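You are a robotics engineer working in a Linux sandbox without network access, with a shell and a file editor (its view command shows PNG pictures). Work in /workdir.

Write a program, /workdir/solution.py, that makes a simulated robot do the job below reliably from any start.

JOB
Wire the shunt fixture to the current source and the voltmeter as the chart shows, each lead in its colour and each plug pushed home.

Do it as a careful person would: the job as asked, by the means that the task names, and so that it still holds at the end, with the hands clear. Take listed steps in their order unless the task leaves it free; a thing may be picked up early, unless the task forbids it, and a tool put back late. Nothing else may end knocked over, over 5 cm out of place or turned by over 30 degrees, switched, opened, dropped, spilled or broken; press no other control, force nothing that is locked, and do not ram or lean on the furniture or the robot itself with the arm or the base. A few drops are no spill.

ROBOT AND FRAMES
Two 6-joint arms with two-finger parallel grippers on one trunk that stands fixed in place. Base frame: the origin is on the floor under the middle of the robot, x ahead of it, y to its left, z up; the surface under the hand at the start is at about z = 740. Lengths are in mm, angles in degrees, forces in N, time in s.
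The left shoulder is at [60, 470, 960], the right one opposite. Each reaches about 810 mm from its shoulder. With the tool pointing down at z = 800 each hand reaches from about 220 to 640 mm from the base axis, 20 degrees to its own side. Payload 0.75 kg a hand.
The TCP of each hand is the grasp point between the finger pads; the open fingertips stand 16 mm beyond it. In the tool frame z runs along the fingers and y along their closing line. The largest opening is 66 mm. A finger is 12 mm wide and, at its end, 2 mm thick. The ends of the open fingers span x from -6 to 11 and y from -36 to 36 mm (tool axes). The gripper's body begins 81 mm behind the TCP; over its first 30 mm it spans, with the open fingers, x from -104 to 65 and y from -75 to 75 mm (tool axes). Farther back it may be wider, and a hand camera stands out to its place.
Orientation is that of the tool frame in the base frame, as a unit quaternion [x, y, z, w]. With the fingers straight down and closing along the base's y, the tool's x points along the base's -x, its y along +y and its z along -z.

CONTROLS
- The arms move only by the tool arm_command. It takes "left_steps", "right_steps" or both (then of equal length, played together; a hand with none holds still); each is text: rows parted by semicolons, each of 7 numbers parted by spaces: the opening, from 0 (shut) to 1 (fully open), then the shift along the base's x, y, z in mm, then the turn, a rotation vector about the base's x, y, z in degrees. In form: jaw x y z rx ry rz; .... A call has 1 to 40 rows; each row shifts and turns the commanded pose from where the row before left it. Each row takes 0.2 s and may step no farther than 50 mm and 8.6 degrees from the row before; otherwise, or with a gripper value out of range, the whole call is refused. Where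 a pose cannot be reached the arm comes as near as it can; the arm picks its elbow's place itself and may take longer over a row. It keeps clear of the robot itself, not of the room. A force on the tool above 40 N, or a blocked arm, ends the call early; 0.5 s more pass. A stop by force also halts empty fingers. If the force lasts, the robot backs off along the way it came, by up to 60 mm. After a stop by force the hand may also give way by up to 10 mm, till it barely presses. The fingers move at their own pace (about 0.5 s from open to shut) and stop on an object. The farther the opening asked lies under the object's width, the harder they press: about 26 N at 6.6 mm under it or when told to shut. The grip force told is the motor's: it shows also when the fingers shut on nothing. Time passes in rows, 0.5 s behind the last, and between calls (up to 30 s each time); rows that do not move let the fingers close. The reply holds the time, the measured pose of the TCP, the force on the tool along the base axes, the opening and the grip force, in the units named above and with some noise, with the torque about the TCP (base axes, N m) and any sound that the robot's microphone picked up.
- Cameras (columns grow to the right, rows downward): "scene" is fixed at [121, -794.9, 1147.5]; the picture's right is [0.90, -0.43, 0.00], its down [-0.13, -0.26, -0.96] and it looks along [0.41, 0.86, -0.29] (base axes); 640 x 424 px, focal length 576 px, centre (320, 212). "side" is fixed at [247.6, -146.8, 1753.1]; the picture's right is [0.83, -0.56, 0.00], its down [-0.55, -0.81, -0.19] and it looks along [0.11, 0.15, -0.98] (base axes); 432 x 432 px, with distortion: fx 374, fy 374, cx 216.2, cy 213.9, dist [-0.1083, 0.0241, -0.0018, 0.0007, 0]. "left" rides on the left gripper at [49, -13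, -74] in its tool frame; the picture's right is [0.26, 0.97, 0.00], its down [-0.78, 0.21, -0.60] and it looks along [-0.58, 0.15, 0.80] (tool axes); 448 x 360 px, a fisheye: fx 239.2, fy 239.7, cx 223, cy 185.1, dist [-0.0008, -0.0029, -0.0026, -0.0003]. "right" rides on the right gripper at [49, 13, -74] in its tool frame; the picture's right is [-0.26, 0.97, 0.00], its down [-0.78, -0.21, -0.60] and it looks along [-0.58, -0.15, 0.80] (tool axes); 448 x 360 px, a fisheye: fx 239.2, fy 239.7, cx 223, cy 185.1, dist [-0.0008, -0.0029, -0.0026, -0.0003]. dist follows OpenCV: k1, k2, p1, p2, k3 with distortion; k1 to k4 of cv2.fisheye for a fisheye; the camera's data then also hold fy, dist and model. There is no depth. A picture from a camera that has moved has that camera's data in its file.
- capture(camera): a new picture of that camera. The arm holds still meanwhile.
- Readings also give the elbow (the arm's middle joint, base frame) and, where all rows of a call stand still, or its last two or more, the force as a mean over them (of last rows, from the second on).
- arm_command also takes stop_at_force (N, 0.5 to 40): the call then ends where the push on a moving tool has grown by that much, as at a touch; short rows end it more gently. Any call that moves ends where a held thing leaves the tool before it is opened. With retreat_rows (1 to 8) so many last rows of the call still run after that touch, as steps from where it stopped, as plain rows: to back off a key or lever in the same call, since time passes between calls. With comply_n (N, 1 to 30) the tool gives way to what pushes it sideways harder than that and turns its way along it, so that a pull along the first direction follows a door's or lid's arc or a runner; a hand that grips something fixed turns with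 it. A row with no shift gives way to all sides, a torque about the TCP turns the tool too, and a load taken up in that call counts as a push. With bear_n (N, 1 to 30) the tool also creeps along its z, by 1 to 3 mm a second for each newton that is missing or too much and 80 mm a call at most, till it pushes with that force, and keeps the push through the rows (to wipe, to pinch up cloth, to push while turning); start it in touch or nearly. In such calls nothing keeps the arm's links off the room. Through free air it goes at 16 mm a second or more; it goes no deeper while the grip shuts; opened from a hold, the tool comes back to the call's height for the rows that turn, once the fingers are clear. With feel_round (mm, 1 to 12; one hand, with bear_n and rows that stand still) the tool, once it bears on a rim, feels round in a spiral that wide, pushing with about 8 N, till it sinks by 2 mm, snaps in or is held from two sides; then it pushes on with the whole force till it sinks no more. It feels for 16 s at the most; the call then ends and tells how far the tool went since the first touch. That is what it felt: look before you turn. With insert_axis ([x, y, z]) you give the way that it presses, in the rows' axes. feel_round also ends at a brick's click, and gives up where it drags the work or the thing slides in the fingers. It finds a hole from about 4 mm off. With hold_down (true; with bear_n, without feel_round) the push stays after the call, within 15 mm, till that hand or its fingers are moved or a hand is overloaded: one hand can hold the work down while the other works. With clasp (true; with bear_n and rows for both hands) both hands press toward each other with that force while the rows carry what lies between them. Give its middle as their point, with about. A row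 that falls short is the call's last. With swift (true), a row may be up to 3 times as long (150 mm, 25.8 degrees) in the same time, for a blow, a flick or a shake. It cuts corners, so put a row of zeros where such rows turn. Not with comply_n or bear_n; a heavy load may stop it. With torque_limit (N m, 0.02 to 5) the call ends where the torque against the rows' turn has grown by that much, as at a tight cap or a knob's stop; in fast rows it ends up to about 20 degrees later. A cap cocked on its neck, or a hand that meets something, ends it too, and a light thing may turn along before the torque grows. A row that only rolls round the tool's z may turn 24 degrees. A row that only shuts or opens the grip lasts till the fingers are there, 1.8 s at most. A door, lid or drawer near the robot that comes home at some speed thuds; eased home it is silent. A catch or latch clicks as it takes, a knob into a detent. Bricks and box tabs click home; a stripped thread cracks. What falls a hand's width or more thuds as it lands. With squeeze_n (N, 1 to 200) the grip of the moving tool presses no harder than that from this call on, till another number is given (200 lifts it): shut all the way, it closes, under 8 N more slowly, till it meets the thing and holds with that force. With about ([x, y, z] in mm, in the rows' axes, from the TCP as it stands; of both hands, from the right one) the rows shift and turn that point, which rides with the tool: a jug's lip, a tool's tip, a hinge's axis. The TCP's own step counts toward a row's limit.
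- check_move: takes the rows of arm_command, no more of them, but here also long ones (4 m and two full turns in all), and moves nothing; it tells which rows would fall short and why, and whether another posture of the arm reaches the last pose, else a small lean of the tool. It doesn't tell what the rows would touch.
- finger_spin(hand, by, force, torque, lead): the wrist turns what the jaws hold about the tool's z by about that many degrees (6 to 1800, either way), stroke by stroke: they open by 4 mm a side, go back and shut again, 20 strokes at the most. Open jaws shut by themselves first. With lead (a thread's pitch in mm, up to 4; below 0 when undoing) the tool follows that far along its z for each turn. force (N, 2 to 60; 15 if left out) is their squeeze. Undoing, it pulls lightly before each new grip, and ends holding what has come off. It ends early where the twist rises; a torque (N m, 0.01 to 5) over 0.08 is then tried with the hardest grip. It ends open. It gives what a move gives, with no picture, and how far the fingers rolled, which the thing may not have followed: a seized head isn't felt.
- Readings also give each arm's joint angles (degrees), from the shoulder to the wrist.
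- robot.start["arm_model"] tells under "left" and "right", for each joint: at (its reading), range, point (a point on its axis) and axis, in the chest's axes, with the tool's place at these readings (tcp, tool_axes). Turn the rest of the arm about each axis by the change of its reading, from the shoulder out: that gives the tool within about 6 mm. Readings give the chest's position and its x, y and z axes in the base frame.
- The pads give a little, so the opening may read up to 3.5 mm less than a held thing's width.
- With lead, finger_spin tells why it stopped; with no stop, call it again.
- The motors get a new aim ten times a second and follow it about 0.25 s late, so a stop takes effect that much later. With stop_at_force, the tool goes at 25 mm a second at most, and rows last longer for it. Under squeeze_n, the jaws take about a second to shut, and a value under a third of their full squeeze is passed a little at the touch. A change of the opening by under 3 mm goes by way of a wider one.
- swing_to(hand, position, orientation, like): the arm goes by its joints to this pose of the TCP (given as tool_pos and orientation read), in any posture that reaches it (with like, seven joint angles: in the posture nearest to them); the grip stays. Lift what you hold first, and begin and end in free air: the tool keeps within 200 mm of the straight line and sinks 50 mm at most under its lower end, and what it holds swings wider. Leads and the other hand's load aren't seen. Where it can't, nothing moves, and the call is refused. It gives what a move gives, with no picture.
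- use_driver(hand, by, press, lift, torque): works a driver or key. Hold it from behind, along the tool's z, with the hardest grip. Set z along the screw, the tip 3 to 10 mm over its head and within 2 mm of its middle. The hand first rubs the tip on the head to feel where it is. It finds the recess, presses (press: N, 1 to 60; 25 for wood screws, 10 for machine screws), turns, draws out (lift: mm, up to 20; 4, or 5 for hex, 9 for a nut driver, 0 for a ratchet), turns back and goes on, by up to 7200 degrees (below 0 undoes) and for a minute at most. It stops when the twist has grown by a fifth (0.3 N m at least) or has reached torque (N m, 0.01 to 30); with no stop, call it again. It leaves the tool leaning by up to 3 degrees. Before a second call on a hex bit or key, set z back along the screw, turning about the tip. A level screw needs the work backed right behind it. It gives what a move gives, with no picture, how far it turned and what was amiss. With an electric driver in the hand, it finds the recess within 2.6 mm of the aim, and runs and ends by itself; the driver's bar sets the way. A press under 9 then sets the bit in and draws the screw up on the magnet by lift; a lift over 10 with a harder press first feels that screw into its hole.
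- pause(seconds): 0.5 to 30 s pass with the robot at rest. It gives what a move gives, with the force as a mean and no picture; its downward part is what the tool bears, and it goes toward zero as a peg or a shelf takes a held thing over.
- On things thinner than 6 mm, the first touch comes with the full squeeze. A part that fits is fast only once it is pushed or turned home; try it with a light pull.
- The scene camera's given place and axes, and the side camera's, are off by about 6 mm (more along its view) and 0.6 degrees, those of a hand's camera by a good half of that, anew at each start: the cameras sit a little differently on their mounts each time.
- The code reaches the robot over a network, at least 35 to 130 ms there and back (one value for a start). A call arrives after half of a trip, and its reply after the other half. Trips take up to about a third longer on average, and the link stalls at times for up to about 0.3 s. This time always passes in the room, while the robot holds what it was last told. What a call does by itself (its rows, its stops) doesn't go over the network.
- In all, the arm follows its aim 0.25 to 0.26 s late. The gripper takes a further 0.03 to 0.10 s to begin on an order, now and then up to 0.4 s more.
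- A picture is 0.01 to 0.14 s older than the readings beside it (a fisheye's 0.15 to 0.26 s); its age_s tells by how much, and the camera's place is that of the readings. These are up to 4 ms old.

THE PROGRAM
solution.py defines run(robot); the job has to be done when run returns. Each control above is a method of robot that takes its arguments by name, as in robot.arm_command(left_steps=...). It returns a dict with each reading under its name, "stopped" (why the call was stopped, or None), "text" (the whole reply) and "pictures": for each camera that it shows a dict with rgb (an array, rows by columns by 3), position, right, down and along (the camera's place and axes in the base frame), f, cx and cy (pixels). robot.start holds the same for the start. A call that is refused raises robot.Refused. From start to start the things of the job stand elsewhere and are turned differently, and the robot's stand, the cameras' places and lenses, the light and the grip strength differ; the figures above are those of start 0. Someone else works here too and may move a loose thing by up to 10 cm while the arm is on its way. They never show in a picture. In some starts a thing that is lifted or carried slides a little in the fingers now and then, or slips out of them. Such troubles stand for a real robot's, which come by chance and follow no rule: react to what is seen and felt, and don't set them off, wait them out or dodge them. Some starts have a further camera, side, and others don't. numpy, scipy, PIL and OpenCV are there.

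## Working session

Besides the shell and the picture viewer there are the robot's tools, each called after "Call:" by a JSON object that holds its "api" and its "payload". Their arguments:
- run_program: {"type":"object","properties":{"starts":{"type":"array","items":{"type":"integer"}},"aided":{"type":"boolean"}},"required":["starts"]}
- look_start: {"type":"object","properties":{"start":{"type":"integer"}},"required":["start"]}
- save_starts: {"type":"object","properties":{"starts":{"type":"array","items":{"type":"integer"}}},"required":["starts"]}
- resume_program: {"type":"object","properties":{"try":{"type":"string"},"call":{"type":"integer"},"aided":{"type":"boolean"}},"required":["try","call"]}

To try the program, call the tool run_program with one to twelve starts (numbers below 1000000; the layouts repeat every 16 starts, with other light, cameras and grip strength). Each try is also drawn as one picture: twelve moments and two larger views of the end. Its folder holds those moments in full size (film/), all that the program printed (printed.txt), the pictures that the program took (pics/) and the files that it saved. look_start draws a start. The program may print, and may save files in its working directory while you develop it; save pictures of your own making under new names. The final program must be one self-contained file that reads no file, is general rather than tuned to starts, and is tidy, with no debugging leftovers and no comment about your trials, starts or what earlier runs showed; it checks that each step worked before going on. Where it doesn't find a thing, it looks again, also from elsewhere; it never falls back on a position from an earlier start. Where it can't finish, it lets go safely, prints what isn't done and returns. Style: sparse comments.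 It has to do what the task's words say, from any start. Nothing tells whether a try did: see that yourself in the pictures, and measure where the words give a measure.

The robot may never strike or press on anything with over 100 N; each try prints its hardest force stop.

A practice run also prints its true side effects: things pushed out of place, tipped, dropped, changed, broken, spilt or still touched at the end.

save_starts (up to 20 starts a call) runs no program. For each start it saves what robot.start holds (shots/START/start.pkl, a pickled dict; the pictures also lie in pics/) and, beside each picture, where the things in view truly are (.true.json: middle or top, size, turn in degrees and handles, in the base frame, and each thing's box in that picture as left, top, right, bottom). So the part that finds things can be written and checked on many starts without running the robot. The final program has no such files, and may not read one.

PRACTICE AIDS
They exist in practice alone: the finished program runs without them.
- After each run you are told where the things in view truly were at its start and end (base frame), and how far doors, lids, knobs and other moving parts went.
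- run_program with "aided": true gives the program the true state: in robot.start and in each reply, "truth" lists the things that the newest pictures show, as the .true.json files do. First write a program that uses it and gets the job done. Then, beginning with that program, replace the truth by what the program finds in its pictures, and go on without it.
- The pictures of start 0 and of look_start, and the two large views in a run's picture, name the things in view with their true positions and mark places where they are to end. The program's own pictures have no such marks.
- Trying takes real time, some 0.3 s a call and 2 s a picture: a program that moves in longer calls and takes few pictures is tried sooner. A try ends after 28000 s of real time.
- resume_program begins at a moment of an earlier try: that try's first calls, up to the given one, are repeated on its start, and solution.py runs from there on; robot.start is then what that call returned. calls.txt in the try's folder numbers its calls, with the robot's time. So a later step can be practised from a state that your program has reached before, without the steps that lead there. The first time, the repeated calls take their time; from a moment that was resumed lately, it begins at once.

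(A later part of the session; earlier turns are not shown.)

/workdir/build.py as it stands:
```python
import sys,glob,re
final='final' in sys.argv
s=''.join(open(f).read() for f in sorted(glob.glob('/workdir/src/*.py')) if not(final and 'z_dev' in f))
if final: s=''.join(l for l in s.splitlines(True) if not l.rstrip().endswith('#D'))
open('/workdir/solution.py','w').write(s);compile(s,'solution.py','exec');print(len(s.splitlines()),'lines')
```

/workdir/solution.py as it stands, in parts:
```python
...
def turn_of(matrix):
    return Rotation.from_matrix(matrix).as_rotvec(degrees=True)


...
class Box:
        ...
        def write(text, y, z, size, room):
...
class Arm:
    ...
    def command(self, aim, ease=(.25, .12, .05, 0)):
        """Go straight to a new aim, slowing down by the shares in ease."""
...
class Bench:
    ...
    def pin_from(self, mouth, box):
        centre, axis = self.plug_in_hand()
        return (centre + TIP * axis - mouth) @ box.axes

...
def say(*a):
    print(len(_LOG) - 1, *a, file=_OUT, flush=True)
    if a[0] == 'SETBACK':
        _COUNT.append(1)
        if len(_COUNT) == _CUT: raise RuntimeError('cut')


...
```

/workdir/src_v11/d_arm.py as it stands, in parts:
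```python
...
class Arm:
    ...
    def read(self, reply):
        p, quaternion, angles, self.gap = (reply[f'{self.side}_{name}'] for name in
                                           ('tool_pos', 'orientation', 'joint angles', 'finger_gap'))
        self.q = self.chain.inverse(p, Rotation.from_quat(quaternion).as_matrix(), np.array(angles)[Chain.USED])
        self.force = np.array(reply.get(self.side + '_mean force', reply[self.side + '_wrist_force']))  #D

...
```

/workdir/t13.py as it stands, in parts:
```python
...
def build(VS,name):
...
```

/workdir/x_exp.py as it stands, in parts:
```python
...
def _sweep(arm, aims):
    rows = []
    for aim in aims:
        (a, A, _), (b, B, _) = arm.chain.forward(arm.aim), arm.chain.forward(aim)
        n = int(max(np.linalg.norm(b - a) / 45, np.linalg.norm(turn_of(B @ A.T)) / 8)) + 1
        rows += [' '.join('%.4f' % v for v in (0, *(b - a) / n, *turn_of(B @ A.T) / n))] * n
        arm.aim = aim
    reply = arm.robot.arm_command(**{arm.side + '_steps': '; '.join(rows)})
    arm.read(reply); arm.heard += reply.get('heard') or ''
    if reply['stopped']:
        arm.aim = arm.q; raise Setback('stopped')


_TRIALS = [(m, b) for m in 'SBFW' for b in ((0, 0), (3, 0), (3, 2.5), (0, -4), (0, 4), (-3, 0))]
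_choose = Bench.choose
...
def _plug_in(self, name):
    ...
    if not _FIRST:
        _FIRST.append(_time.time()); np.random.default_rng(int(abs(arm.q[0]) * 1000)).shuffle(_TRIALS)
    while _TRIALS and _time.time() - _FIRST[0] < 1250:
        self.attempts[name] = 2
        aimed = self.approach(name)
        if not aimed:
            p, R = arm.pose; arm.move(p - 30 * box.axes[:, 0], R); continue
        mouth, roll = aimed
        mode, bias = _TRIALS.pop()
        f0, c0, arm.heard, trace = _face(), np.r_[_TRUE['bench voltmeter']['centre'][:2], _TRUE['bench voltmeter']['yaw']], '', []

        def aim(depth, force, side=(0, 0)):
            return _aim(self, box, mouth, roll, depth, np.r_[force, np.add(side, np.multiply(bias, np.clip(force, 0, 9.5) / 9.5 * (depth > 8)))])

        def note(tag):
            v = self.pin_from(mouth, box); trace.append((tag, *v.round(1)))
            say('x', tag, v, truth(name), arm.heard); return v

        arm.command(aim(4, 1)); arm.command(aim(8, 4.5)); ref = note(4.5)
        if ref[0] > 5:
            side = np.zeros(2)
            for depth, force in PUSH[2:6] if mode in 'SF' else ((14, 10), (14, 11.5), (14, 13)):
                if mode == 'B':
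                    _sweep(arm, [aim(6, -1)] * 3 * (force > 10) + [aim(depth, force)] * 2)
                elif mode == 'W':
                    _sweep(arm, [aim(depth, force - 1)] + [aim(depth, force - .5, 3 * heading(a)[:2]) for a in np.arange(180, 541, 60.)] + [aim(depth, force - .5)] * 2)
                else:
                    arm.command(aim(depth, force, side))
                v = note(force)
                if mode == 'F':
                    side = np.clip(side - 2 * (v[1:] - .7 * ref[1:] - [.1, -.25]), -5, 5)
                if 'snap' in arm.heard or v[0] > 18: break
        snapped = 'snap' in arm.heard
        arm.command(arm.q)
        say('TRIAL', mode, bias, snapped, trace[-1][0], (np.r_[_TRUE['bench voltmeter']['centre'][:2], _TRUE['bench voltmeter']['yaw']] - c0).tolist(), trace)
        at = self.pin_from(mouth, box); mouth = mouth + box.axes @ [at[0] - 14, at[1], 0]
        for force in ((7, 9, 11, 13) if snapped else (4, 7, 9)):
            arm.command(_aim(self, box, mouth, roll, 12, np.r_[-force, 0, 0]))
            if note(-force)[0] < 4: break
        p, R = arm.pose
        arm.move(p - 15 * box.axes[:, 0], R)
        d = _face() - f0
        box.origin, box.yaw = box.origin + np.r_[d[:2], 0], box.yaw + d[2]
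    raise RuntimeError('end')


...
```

```bash
cd /workdir && python3 build.py && cat > t67.py <<'E'
import glob,re,collections,sys,numpy as np
np.set_printoptions(precision=1,suppress=True,linewidth=200)
S=collections.defaultdict(list);P=collections.defaultdict(list)
for f in sorted(glob.glob(f'runs/{sys.argv[1]}_start*/out.txt')):
    n=f.split('start')[1].split('/')[0];depth=None
    for l in open(f).read().splitlines():
        if m:=re.match(r'\d+ x 4.5 \[.*?\] T \[\s*(\S+)',l): depth=float(m[1])
        if m:=re.match(r'(\d+) TRIAL (\w) (\(.*?\)) (\w+) (\S+) (\[.*?\]) (.*)',l):
            tr=eval(m[7])
            if len(tr)<2 or not -24<depth<-18: continue
            r=(m[4]=='True',float(m[5]),eval(m[6]),tr,n,m[1]);S[m[2],m[3]].append(r);P[n].append(r[0])
for k in sorted(S):
    v=S[k];d=np.array([r[2] for r in v])
    print(k,'%d/%d'%(sum(r[0] for r in v),len(v)),'slide',np.hypot(d[:,0],d[:,1]).mean().round(1),'turn',d[:,2].mean().round(1),' '.join('%s%g'%('' if r[0] else 'x',r[1]) for r in v),'| d1',np.mean([np.subtract(r[3][1][1:],r[3][0][1:]) for r in v],0))
print({k:(sum(v),len(v)) for k,v in P.items()})
E
python3 t67.py 027
```

```text
1707 lines
('B', '(-3, 0)') 4/8 slide 4.0 turn -0.9 10 10 x13 x13 x13 10 10 x11.5 | d1 [ 5.6  0.3 -0.2]
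('B', '(0, -4)') 7/9 slide 0.6 turn 0.1 13 11.5 11.5 x13 x13 13 11.5 10 13 | d1 [ 3.4  0.6 -1.7]
('B', '(0, 0)') 4/8 slide 3.2 turn -1.0 x13 x13 11.5 x13 x13 10 10 10 | d1 [5.7 1.  0.1]
('B', '(0, 4)') 1/7 slide 7.2 turn -3.0 x13 x11.5 x13 x11.5 x11.5 x13 10 | d1 [7.8 2.9 3.2]
('B', '(3, 0)') 3/8 slide 3.6 turn -2.5 x13 10 11.5 x13 x13 x13 10 x13 | d1 [6.1 2.4 0.5]
('B', '(3, 2.5)') 2/9 slide 5.5 turn -3.6 x11.5 x13 x13 x13 10 x11.5 x13 11.5 x13 | d1 [7.5 3.7 2.3]
('F', '(-3, 0)') 6/9 slide 2.2 turn 0.0 x12.5 9.5 9.5 11 9.5 11 9.5 x12.5 x12.5 | d1 [ 2.2  0.1 -0.3]
('F', '(0, -4)') 4/10 slide 2.4 turn -1.3 x12.5 12.5 x12.5 x12.5 x12.5 x12.5 11 x12.5 11 12.5 | d1 [ 2.2  0.1 -0.8]
('F', '(0, 0)') 5/8 slide 1.4 turn -1.1 11 9.5 x12.5 x12.5 11 x12.5 9.5 11 | d1 [ 2.5  0.6 -0.4]
('F', '(0, 4)') 5/9 slide 2.3 turn -1.6 x12.5 11 11 x12.5 x9.5 x12.5 9.5 12.5 11 | d1 [3.5 1.3 0.4]
('F', '(3, 0)') 3/7 slide 1.8 turn -1.6 x12.5 11 x12.5 x12.5 x12.5 9.5 12.5 | d1 [ 2.7  0.9 -0.2]
('F', '(3, 2.5)') 2/8 slide 3.2 turn -1.5 9.5 9.5 x12.5 x12.5 x12.5 x12.5 x12.5 x12.5 | d1 [3.6 1.8 0.4]
('S', '(-3, 0)') 7/7 slide 1.3 turn -0.3 12.5 9.5 9.5 11 9.5 11 12.5 | d1 [ 2.3 -0.1 -0.1]
('S', '(0, -4)') 3/8 slide 1.2 turn -0.5 12.5 x12.5 x12.5 x12.5 x12.5 x12.5 11 12.5 | d1 [ 1.5  0.3 -1.3]
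('S', '(0, 0)') 3/8 slide 2.7 turn -2.1 9.5 x12.5 x12.5 x12.5 x12.5 11 12.5 x12.5 | d1 [ 2.5  0.4 -0.3]
('S', '(0, 4)') 1/9 slide 5.6 turn -3.4 x12.5 x12.5 x12.5 x11 9.5 x11 x11 x11 x11 | d1 [4.  1.7 1.4]
('S', '(3, 0)') 2/9 slide 3.6 turn -2.6 x12.5 x12.5 x12.5 x12.5 x12.5 x12.5 11 9.5 x12.5 | d1 [ 2.9  0.9 -0.2]
('S', '(3, 2.5)') 3/9 slide 4.7 turn -3.2 x12.5 12.5 x12.5 x12.5 x12.5 x12.5 11 x9.5 11 | d1 [3.8 1.7 0.5]
('W', '(-3, 0)') 5/7 slide 2.2 turn -1.4 10 10 x13 11.5 x13 11.5 10 | d1 [7.3 1.2 0.2]
('W', '(0, -4)') 2/8 slide 1.8 turn -1.4 13 x13 x13 x13 x13 x13 x13 10 | d1 [ 4.3  0.9 -2. ]
('W', '(0, 0)') 3/8 slide 4.0 turn -2.5 10 10 x13 x13 x13 x10 10 x11.5 | d1 [7.7 2.5 0.7]
('W', '(0, 4)') 1/9 slide 5.1 turn -3.0 10 x10 x10 x10 x10 x11.5 x10 x11.5 x10 | d1 [9.7 3.  3.2]
('W', '(3, 0)') 2/8 slide 4.0 turn -2.5 x13 x13 10 x13 x13 x13 x11.5 10 | d1 [7.5 2.9 0.6]
('W', '(3, 2.5)') 2/9 slide 5.5 turn -3.6 x10 x13 x13 11.5 x13 x10 x11.5 10 x10 | d1 [8.9 4.2 2.2]
{'15': (10, 22), '18': (10, 21), '3': (8, 24), '3000': (5, 21), '3013': (6, 23), '3021': (2, 22), '3042': (12, 21), '3044': (5, 8), '8': (9, 13), '9': (13, 24)}
```

```bash
cd /workdir && cat > t68.py <<'E'
import glob,re,collections,sys,numpy as np
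np.set_printoptions(precision=1,suppress=True,linewidth=200)
def trials(run):
  R=[]
  for f in sorted(glob.glob(f'runs/{run}_start*/out.txt')):
    n=f.split('start')[1].split('/')[0];X=[];k=0
    for l in open(f).read().splitlines():
        if m:=re.match(r'\d+ held \[(.*?)\]',l): held=np.array(m[1].split(),float)
        if m:=re.match(r'\d+ approach \S+ roll (\S+)',l): roll=float(m[1])
        if m:=re.match(r'\d+ x (\S+) \[(.*?)\] T \[(.*?)\] yaw (\S+) tilt (\S+) box (\[.*?\])',l):
            if m[1]=='4.5': X=[]
            X.append(np.r_[float(m[1]),np.array(m[2].split(),float),np.array(m[3].split(),float),float(m[4]),float(m[5])-90,eval(m[6])])
        if m:=re.match(r'(\d+) TRIAL (\w) (\(.*?\)) (\w+) (\S+) (\[.*?\]) (.*)',l):
            k+=1
            if len(X)>1 and -24<X[0][4]<-18: R.append(dict(n=n,i=int(m[1]),k=k,mode=m[2],bias=eval(m[3]),snap=m[4]=='True',d=np.array(eval(m[6])),X=np.array(X),held=held,roll=roll))
  return R
if __name__=='__main__':
  R=trials(sys.argv[1])
  for r in R:
    if r['k']<2 or (r['bias']==(0,0) and r['mode'] in 'SF'): print(r['n'],r['i'],r['k'],r['mode'],r['bias'],'SNAP' if r['snap'] else '----',r['X'][-1,0],r['d'],'T0',r['X'][0,4:9],'T1',r['X'][-1,4:9],'held',r['held'][[0,2,4]],r['roll'])
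  print(np.histogram([r['X'][-1,4] for r in R if not r['snap']],np.arange(-20,-12.,1))[0],np.histogram([r['X'][-1,4] for r in R if r['snap']],np.arange(-20,-12.,1))[0])
  print([np.mean([r['snap'] for r in R if (r['k']-1)//4==j]).round(2) for j in range(6)])
E
python3 t68.py 027
```

```text
15 80 1 W (0, 0) SNAP 10.0 [ 1.  1. -1.] T0 [-20.1   0.1   0.9   0.   -1. ] T1 [-13.8  -0.7  -0.1   1.   -1. ] held [  5.5 -12.1   1.8] 0.0
15 199 6 S (0, 0) SNAP 9.5 [ 1.  0. -1.] T0 [-20.3   0.3  -0.1   0.   -1. ] T1 [-15.    0.   -0.1   1.    0. ] held [  5.  -12.8  -3.5] 0.0
15 228 8 F (0, 0) SNAP 11.0 [ 1.  0. -1.] T0 [-20.7  -0.3   0.9   0.   -1. ] T1 [-15.4  -0.8  -0.1   2.   -1. ] held [  4.8 -12.    4.5] 0.0
18 76 1 B (3, 0) SNAP 10.0 [ 0.  0. -1.] T0 [-21.1   0.1  -0.1   0.    0. ] T1 [-14.8   0.2  -0.1   0.   -1. ] held [  1.6 -11.6  -0.5] 0.0
18 168 8 S (0, 0) ---- 12.5 [ 3.  0. -2.] T0 [-21.    0.6  -1.1   0.    2. ] T1 [-17.6  -0.1  -0.1   2.    1. ] held [ -0.7 -10.4   4.4] 12.0
18 259 12 F (0, 0) SNAP 9.5 [0. 0. 0.] T0 [-20.6   0.1  -0.1   0.    0. ] T1 [-14.5   0.4  -0.1  -1.    0. ] held [  5.8 -10.9  -5. ] 24.0
3 81 1 F (3, 0) SNAP 11.0 [0. 0. 0.] T0 [-21.    0.    0.9   0.   -2. ] T1 [-15.    0.    0.9   0.   -2. ] held [  5.5 -12.6   1.5] 0.0
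3 149 6 F (0, 0) ---- 12.5 [ 3. -1. -1.] T0 [-19.8  -1.1  -0.1   0.    0. ] T1 [-15.5  -1.   -0.1   2.    0. ] held [  4.  -11.1   6.9] 18.0
3 306 14 S (0, 0) ---- 12.5 [ 3.  1. -3.] T0 [-20.9   0.8  -0.1  -1.   -1. ] T1 [-18.   -1.6   0.9   2.   -2. ] held [  3.8 -12.1  -1.3] 18.0
3000 79 1 F (3, 2.5) ---- 12.5 [ 2.  2. -2.] T0 [-21.1   1.   -0.1   0.   -1. ] T1 [-18.4  -0.7   0.9   2.   -3. ] held [  5.7 -11.8   0.9] 0.0
3000 178 7 F (0, 0) ---- 12.5 [ 2.  1. -2.] T0 [-19.3   1.2  -0.1  -1.    0. ] T1 [-17.7  -0.9  -0.1   3.    0. ] held [  4.  -12.1  -3.7] 18.0
3013 77 1 B (0, 4) ---- 11.5 [ 4.  4. -4.] T0 [-20.    0.   -0.1   0.   -1. ] T1 [-19.4  -2.3   4.9   6.   -6. ] held [  3.5 -12.2   0.5] 0.0
3013 173 8 F (0, 0) SNAP 11.0 [ 0.  0. -1.] T0 [-21.3   1.   -0.1   0.    1. ] T1 [-13.9  -0.2  -0.1   0.    1. ] held [  1.6 -11.1   6.6] 20.0
3013 545 24 S (0, 0) ---- 12.5 [ 4.  0. -3.] T0 [-19.5   0.2  -0.1   0.    0. ] T1 [-17.8  -1.7   0.9   3.   -1. ] held [ -0.3 -12.2  -0.3] 24.0
3021 81 1 B (-3, 0) ---- 13.0 [ 1.  1. -2.] T0 [-21.7   0.7   0.9   0.   -2. ] T1 [-19.   -1.8   1.9   3.   -5. ] held [  7.8 -13.2   2.5] 0.0
3021 191 5 S (0, 0) ---- 12.5 [ 2.  0. -2.] T0 [-22.4   0.1   0.9   1.   -2. ] T1 [-17.6  -1.2   0.9   3.   -2. ] held [  7.9 -15.2   1.1] 0.0
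3021 479 18 F (0, 0) ---- 12.5 [ 3.  0. -2.] T0 [-20.7   1.5  -0.1  -5.   -1. ] T1 [-18.9   0.6   0.9  -1.   -1. ] held [  2.  -13.7  -4.1] 0.0
3042 79 1 B (0, 0) SNAP 10.0 [0. 0. 0.] T0 [-21.1   0.1  -0.1   0.    1. ] T1 [-15.1   0.4  -0.1   0.    1. ] held [  4.1 -13.2  -0.5] 0.0
3042 186 9 F (0, 0) SNAP 9.5 [0. 0. 0.] T0 [-19.7   0.6  -0.1   0.    0. ] T1 [-13.6   0.2  -0.1  -1.    0. ] held [  3.7 -11.9   9.6] 0.0
3042 362 19 S (0, 0) SNAP 11.0 [ 1.  0. -1.] T0 [-21.5  -0.2  -0.1   1.    1. ] T1 [-16.   -1.1  -0.1   1.    1. ] held [  3.9 -13.7  -9.4] 18.0
3044 90 1 S (3, 0) SNAP 9.5 [ 1.  0. -1.] T0 [-21.    0.   -0.1   0.   -1. ] T1 [-15.7  -0.2  -0.1   0.   -1. ] held [  5.1 -11.8  -0. ] 0.0
8 78 1 F (0, 4) SNAP 12.5 [ 1.  1. -2.] T0 [-20.1   1.   -0.1   0.    0. ] T1 [-15.4  -0.8   0.9   2.   -2. ] held [  4.2 -11.2   0.4] 0.0
8 409 13 S (0, 0) SNAP 12.5 [ 3.  1. -3.] T0 [-20.4   0.3   0.9   0.   -2. ] T1 [-15.5  -1.2   0.9   3.   -3. ] held [  6.2 -11.4   6. ] 0.0
9 80 1 F (0, 4) SNAP 11.0 [ 1.  1. -1.] T0 [-20.    0.   -0.1   0.    0. ] T1 [-13.7  -0.2  -0.1   2.   -1. ] held [  5.  -12.    0.2] 0.0
9 256 14 S (0, 0) ---- 12.5 [ 4.  1. -2.] T0 [-20.   -0.1  -0.1   0.    0. ] T1 [-16.7   0.1   0.9   1.    0. ] held [  4.1 -10.7  11. ] 20.0
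9 384 20 F (0, 0) SNAP 11.0 [ 2.  0. -2.] T0 [-20.5  -0.   -0.1   0.    0. ] T1 [-14.   -0.6  -0.1   2.    0. ] held [  3.8 -11.7  -3.9] 24.0
[16 42 31 17  6  0  0] [ 0  0  0  0 25 35 19]
[np.float64(0.66), np.float64(0.47), np.float64(0.33), np.float64(0.41), np.float64(0.2), np.float64(0.25)]
```

```bash
cd /workdir && awk '$1>=626 && $1<=675' runs/016_start8/out.txt | grep -E 'heard|check|push|RESEAT' | cut -c1-110| tail -8;  awk '$1>=499 && $1<=515' runs/016_start3/out.txt | grep -E 'heard|check|push|RESEAT' | cut -c1-110; cat runs/0{16,17,18,20,26,27}*/out.txt | grep ' heard ' | cut -d' ' -f2- | sort | uniq -c; python3 - <<'E'
from t68 import *
R=trials('027')
for r in R:
    if r['bias'] in((0,-4),(-3,0)) and not r['snap']: print(r['n'],r['k'],r['mode'],r['bias'],r['X'][-1,0],r['d'],'T0',r['X'][0,7:9],'T1',r['X'][-1,4:9],'K',r['X'][-1,1:4],r['held'][4],r['roll'])
for lo,hi in((0,1),(1,15),(15,30)): print(lo,[(b,'%d/%d'%(sum(v),len(v))) for b in((0,0),(-3,0),(3,0),(0,-4),(0,4)) for v in [[r['snap'] for r in R if r['bias']==b and lo<=abs(r['roll'])<hi]]])
E
python3 - <<'E'
import glob,re,numpy as np
A=[]
for f in glob.glob('/workdir/runs/0[12]?_start*/out.txt'):
    if int(f.split('/')[3][:3])<16: continue
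    for m in re.finditer(r'check (\w+) \[\s*(\S+).*?\] (\S+) T \[\s*(\S+)',open(f).read()):
        if float(m[3])>.45: A.append((float(m[4]),-float(m[2])))
A=np.array(A)
for t in range(-20,-12):
    v=A[np.round(A[:,0])==t,1]
    if len(v): print(t,len(v),np.percentile(v,[0,10,50,90,100]).round(1))
E
```

```text
645 push 14 14 [15.15  0.98 -1.16] T [-16.3  -0.1   1.9] yaw 1 tilt 85 box [553.0, -167.0] 
646 push 14 16 [15.25  1.01 -1.26] T [-16.3  -0.1   1.9] yaw 1 tilt 85 box [553.0, -167.0] 
652 check VOLTS [-1.33 -0.42  0.01  1.03 -0.15] 0.85 T [-16.3  -0.1  -0.1] yaw 0 tilt 89 box [553.0, -167.0]
652 RESEAT VOLTS
661 push 12 7.5 [ 4.77  2.49 -0.04] T [-15.5   1.1  -0.1] yaw -1 tilt 90 box [553.0, -167.0] 
667 check VOLTS [-1.56  0.38 -0.03 -0.95 -0.16] 0.84 T [-15.5   1.1  -0.1] yaw -1 tilt 91 box [553.0, -167.0]
671 check COM [-1.4   0.08  0.02 -0.31 -0.08] 0.83 T [-15.6   0.8  -0.1] yaw 0 tilt 91 box [553.0, -167.0]
675 check VOLTS [-1.47  0.38 -0.06 -1.09 -0.2 ] 0.83 T [-15.5   1.1  -0.1] yaw -1 tilt 91 box [553.0, -167.0]
499 push 14 11 [12.47  1.14  0.38] T [-18.    1.    0.9] yaw -2 tilt 87 box [553.0, -10.0] 
500 push 14 12.5 [13.9   1.21  0.61] T [-17.    1.    0.9] yaw -2 tilt 88 box [553.0, -10.0] 
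501 heard snap
506 check D [-1.13  0.18 -0.06 -1.49 -0.05] 0.75 T [-16.    0.   -0.1] yaw -1 tilt 89 box [553.0, -10.0]
     85 heard pop
    526 heard snap
      1 heard thud
15 11 F (0, -4) 12.5 [ 3.  1. -2.] T0 [ 1. -1.] T1 [-17.3  -1.5  -0.1   3.   -1. ] K [16.9  1.8 -0.4] 1.68 0.0
15 24 F (-3, 0) 12.5 [2. 0. 0.] T0 [0. 0.] T1 [-16.8   0.1  -0.1  -1.    0. ] K [14.4 -0.2  0.2] 12.89 0.0
18 3 W (0, -4) 13.0 [ 1.  0. -1.] T0 [0. 1.] T1 [-17.4   0.6  -2.1   1.    4. ] K [13.6  1.6 -2.5] 2.75 0.0
18 14 S (0, -4) 12.5 [ 2.  0. -1.] T0 [ 0. -1.] T1 [-18.5   0.4  -2.1   1.    4. ] K [13.3  2.1 -3.9] 3.21 22.0
3 5 W (0, -4) 13.0 [ 3.  1. -2.] T0 [0. 0.] T1 [-18.8  -1.1  -1.1   3.    3. ] K [14.6  2.6 -2.1] 4.67 12.0
3 10 S (0, -4) 12.5 [2. 1. 0.] T0 [0. 1.] T1 [-18.4   0.5  -2.1   1.    5. ] K [12.1  2.5 -2.4] 11.94 16.0
3 17 F (0, -4) 12.5 [ 4. -3. -2.] T0 [0. 0.] T1 [-16.8  -1.6  -0.1   3.   -1. ] K [18.3 -0.5  0.4] 4.81 22.0
3 23 W (-3, 0) 13.0 [ 6. -2. -3.] T0 [-5.  1.] T1 [-15.9  -0.5   0.9  -1.   -2. ] K [20.1  1.8  2.3] -4.63 24.0
3000 5 S (0, -4) 12.5 [ 1.  0. -1.] T0 [0. 0.] T1 [-17.6  -0.2  -2.1   0.    3. ] K [13.5  1.3 -2.5] -1.87 0.0
3000 10 W (0, -4) 13.0 [ 2.  0. -2.] T0 [-1.  0.] T1 [-17.5  -1.   -1.1   2.    2. ] K [15.   2.8 -1.6] -4.13 18.0
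3000 11 F (0, -4) 12.5 [ 3.  0. -1.] T0 [0. 0.] T1 [-16.4  -0.9  -0.1   2.    0. ] K [16.4  1.3  0.4] -2.3 20.0
3000 18 B (-3, 0) 13.0 [ 8. -4. -1.] T0 [ 0. -1.] T1 [-16.8  -1.4   0.9   1.   -3. ] K [21.5 -2.2  1.4] 11.39 24.0
3013 3 W (0, -4) 13.0 [ 2.  1. -2.] T0 [ 0. -1.] T1 [-17.   -0.7  -1.1   2.    2. ] K [15.1  1.5 -1.9] -4.02 0.0
3013 16 F (0, -4) 12.5 [ 4.  0. -2.] T0 [0. 1.] T1 [-18.6  -0.3  -0.1   3.   -1. ] K [17.   1.5 -0.2] -0.03 10.0
3013 18 B (-3, 0) 13.0 [ 6. -2. -2.] T0 [-1.  0.] T1 [-18.5  -1.2   0.9   3.   -3. ] K [17.7 -0.5  1.1] 0.7 18.0
3013 20 B (0, -4) 13.0 [ 1.  0. -1.] T0 [-1.  0.] T1 [-16.1  -1.1  -0.1   1.    0. ] K [14.3 -0.6 -0.4] -1.5 22.0
3013 21 S (0, -4) 12.5 [ 2.  0. -1.] T0 [-1.  0.] T1 [-18.9   1.6  -2.1  -1.    4. ] K [13.2  2.5 -3.3] -2.43 26.0
3021 1 B (-3, 0) 13.0 [ 1.  1. -2.] T0 [ 0. -2.] T1 [-19.   -1.8   1.9   3.   -5. ] K [14.   1.7  1.2] 2.55 0.0
3021 8 F (0, -4) 12.5 [ 2.  0. -1.] T0 [ 1. -1.] T1 [-16.2  -1.2   0.9   3.   -2. ] K [17.   0.5 -0.1] -9.4 0.0
3021 15 B (0, -4) 13.0 [ 1. -1.  0.] T0 [-4. -1.] T1 [-18.1   2.3  -0.1  -3.    0. ] K [13.  -0.8 -1.1] -8.95 0.0
3021 16 W (0, -4) 13.0 [ 2.  1. -2.] T0 [-4. -1.] T1 [-18.3   0.6  -0.1  -1.    1. ] K [15.4  1.9 -1.9] -8.6 0.0
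3021 17 S (0, -4) 12.5 [ 1.  0. -1.] T0 [-4. -1.] T1 [-18.8   1.3  -1.1  -2.    2. ] K [13.4  1.4 -2.3] -6.51 0.0
3021 21 W (-3, 0) 13.0 [ 3.  0. -2.] T0 [-4.  0.] T1 [-15.7   0.8  -0.1  -1.   -1. ] K [18.4  2.3  0.6] -13.95 0.0
3042 13 W (0, -4) 13.0 [ 3. -1. -2.] T0 [1. 1.] T1 [-17.3  -0.3  -1.1   2.    2. ] K [16.2  2.8 -1.5] -7.53 20.0
3044 6 F (0, -4) 12.5 [ 2.  0. -1.] T0 [ 0. -2.] T1 [-17.4  -0.7   0.9   2.   -1. ] K [17.1  1.7 -0.5] -4.53 0.0
8 14 F (-3, 0) 12.5 [11. -4.  3.] T0 [ 0. -2.] T1 [-17.4   0.7   0.9  -2.   -3. ] K [21.7 -9.9  0.3] 5.63 0.0
9 15 F (-3, 0) 12.5 [ 4.  0. -1.] T0 [0. 0.] T1 [-16.7   0.1  -0.1   0.    0. ] K [17.1  0.   0.5] 11.46 22.0
9 18 B (-3, 0) 11.5 [12. -3. -1.] T0 [-1.  0.] T1 [-19.4  -0.7   0.9   1.   -2. ] K [21.7 -2.9  1.6] 13.99 22.0
0 [((0, 0), '9/14'), ((-3, 0), '12/16'), ((3, 0), '8/17'), ((0, -4), '11/20'), ((0, 4), '5/18')]
1 [((0, 0), '0/1'), ((-3, 0), '1/1'), ((3, 0), '1/4'), ((0, -4), '1/3'), ((0, 4), '0/2')]
15 [((0, 0), '6/17'), ((-3, 0), '9/14'), ((3, 0), '1/11'), ((0, -4), '4/12'), ((0, 4), '3/14')]
-19 5 [4.2 4.3 4.8 5.3 5.4]
-18 6 [3.1 3.2 3.6 4.  4.1]
-17 7 [0.8 1.4 2.2 3.6 4. ]
-16 16 [0.2 0.3 1.  2.1 2.5]
-15 190 [-2.3 -0.6  0.3  1.   1.8]
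-14 623 [-2.2 -1.1 -0.3  0.2  1.9]
-13 47 [-1.9 -1.6 -0.8 -0.3  0. ]
```

```bash
cd /workdir && grep heard runs/016_start8/out.txt | tail -2; python3 - <<'E'
s=open('x_exp.py').read()
a=s.index('_TRIALS = ');b=s.index('\n',a)
s=s[:a]+"""_MODES = dict(a=('S', 0, 0), b=('S', -2, -1), c=('S', -4.5, -1), d=('S', -3.5, -2.8), e=('B', -3.5, -2), f=('T', -3, -1.5), g=('U', -3, -1.5))
_TRIALS = [(m, b) for m in _MODES for b in ((0, 0), (0, 0), (2, 1))]"""+s[b:]
s=s.replace("        mode, bias = _TRIALS.pop()\n","        key, hidden = _TRIALS.pop()\n        mode, bias = _MODES[key][0], np.add(hidden, _MODES[key][1:])\n")
s=s.replace("np.clip(force, 0, 9.5) / 9.5","np.clip(force, 0, 30) / 9.5")
s=s.replace("say('TRIAL', mode, bias,","say('TRIAL', key, hidden,")
s=s.replace("PUSH[2:6] if mode in 'SF' else ((14, 10), (14, 11.5), (14, 13))","PUSH[2:7] if mode in 'SF' else ((14, 10), (14, 11.5), (14, 13)) if mode == 'B' else ((14, 15), (14, 18)) if mode == 'T' else ((14, 21), (14, 24))")
s=s.replace("                elif mode == 'W':","                elif mode in 'TU':\n                    _sweep(arm, [aim(4, -1.5)] * 4 + [aim(depth, force)] + [aim(12, 4)] * 2)\n                elif mode == 'W':")
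s=s.replace("np.linalg.norm(b - a) / 45, np.linalg.norm(turn_of(B @ A.T)) / 8)","np.linalg.norm(b - a) / 140, np.linalg.norm(turn_of(B @ A.T)) / 25)")
s=s.replace("'; '.join(rows)})","'; '.join(rows)}, swift=True)")
s=s.replace("        snapped = 'snap' in arm.heard\n        arm.command(arm.q)\n","        arm.command(arm.q)\n        snapped = 'snap' in arm.heard\n")
s=s.replace("np.r_[-force, 0, 0]","np.r_[-force, .2 * force, -.1 * force]").replace('< 1250','< 1100')
open('x_exp.py','w').write(s)
E
cat > mkexp.sh <<'E'
python3 build.py && sed -i 's/for count, (distance, height) in enumerate(\[(85, 15), (28, 0), (12, 0), (4, 0), (4, 0), (4, 0)\]):/for count, (distance, height) in list(enumerate([(85, 15), (22, 0), (4, 0), (4, 0), (4, 0), (4, 0)]))[int(np.linalg.norm(self.pin_from(mouth, box)) < 60 and len(_TRIALS) < 21):]:/; s/if count > 2 and np.hypot/if count > 1 and np.hypot/; s/print(_tb.format_exc()\[-600:\])/print(_tb.format_exc()[-30:])/; s/print(.Trying again:., setback)/pass/' solution.py && cat x_exp.py >> solution.py && python3 -c "import solution"
E
bash mkexp.sh; sed -n 36,75p x_exp.py
```

```text
493 heard snap
540 heard snap
1707 lines
def _plug_in(self, name):
    arm, box = self.arm, self.box_of[name]
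    if not _FIRST:
        _FIRST.append(_time.time()); np.random.default_rng(int(abs(arm.q[0]) * 1000)).shuffle(_TRIALS)
    while _TRIALS and _time.time() - _FIRST[0] < 1100:
        self.attempts[name] = 2
        aimed = self.approach(name)
        if not aimed:
            p, R = arm.pose; arm.move(p - 30 * box.axes[:, 0], R); continue
        mouth, roll = aimed
        key, hidden = _TRIALS.pop()
        mode, bias = _MODES[key][0], np.add(hidden, _MODES[key][1:])
        f0, c0, arm.heard, trace = _face(), np.r_[_TRUE['bench voltmeter']['centre'][:2], _TRUE['bench voltmeter']['yaw']], '', []

        def aim(depth, force, side=(0, 0)):
            return _aim(self, box, mouth, roll, depth, np.r_[force, np.add(side, np.multiply(bias, np.clip(force, 0, 30) / 9.5 * (depth > 8)))])

        def note(tag):
            v = self.pin_from(mouth, box); trace.append((tag, *v.round(1)))
            say('x', tag, v, truth(name), arm.heard); return v

        arm.command(aim(4, 1)); arm.command(aim(8, 4.5)); ref = note(4.5)
        if ref[0] > 5:
            side = np.zeros(2)
            for depth, force in PUSH[2:7] if mode in 'SF' else ((14, 10), (14, 11.5), (14, 13)) if mode == 'B' else ((14, 15), (14, 18)) if mode == 'T' else ((14, 21), (14, 24)):
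                if mode == 'B':
                    _sweep(arm, [aim(6, -1)] * 3 * (force > 10) + [aim(depth, force)] * 2)
                elif mode in 'TU':
                    _sweep(arm, [aim(4, -1.5)] * 4 + [aim(depth, force)] + [aim(12, 4)] * 2)
                elif mode == 'W':
                    _sweep(arm, [aim(depth, force - 1)] + [aim(depth, force - .5, 3 * heading(a)[:2]) for a in np.arange(180, 541, 60.)] + [aim(depth, force - .5)] * 2)
                else:
                    arm.command(aim(depth, force, side))
                v = note(force)
                if mode == 'F':
                    side = np.clip(side - 2 * (v[1:] - .7 * ref[1:] - [.1, -.25]), -5, 5)
                if 'snap' in arm.heard or v[0] > 18: break
        arm.command(arm.q)
        snapped = 'snap' in arm.heard
        say('TRIAL', key, hidden, snapped, trace[-1][0], (np.r_[_TRUE['bench voltmeter']['centre'][:2], _TRUE['bench voltmeter']['yaw']] - c0).tolist(), trace)
```

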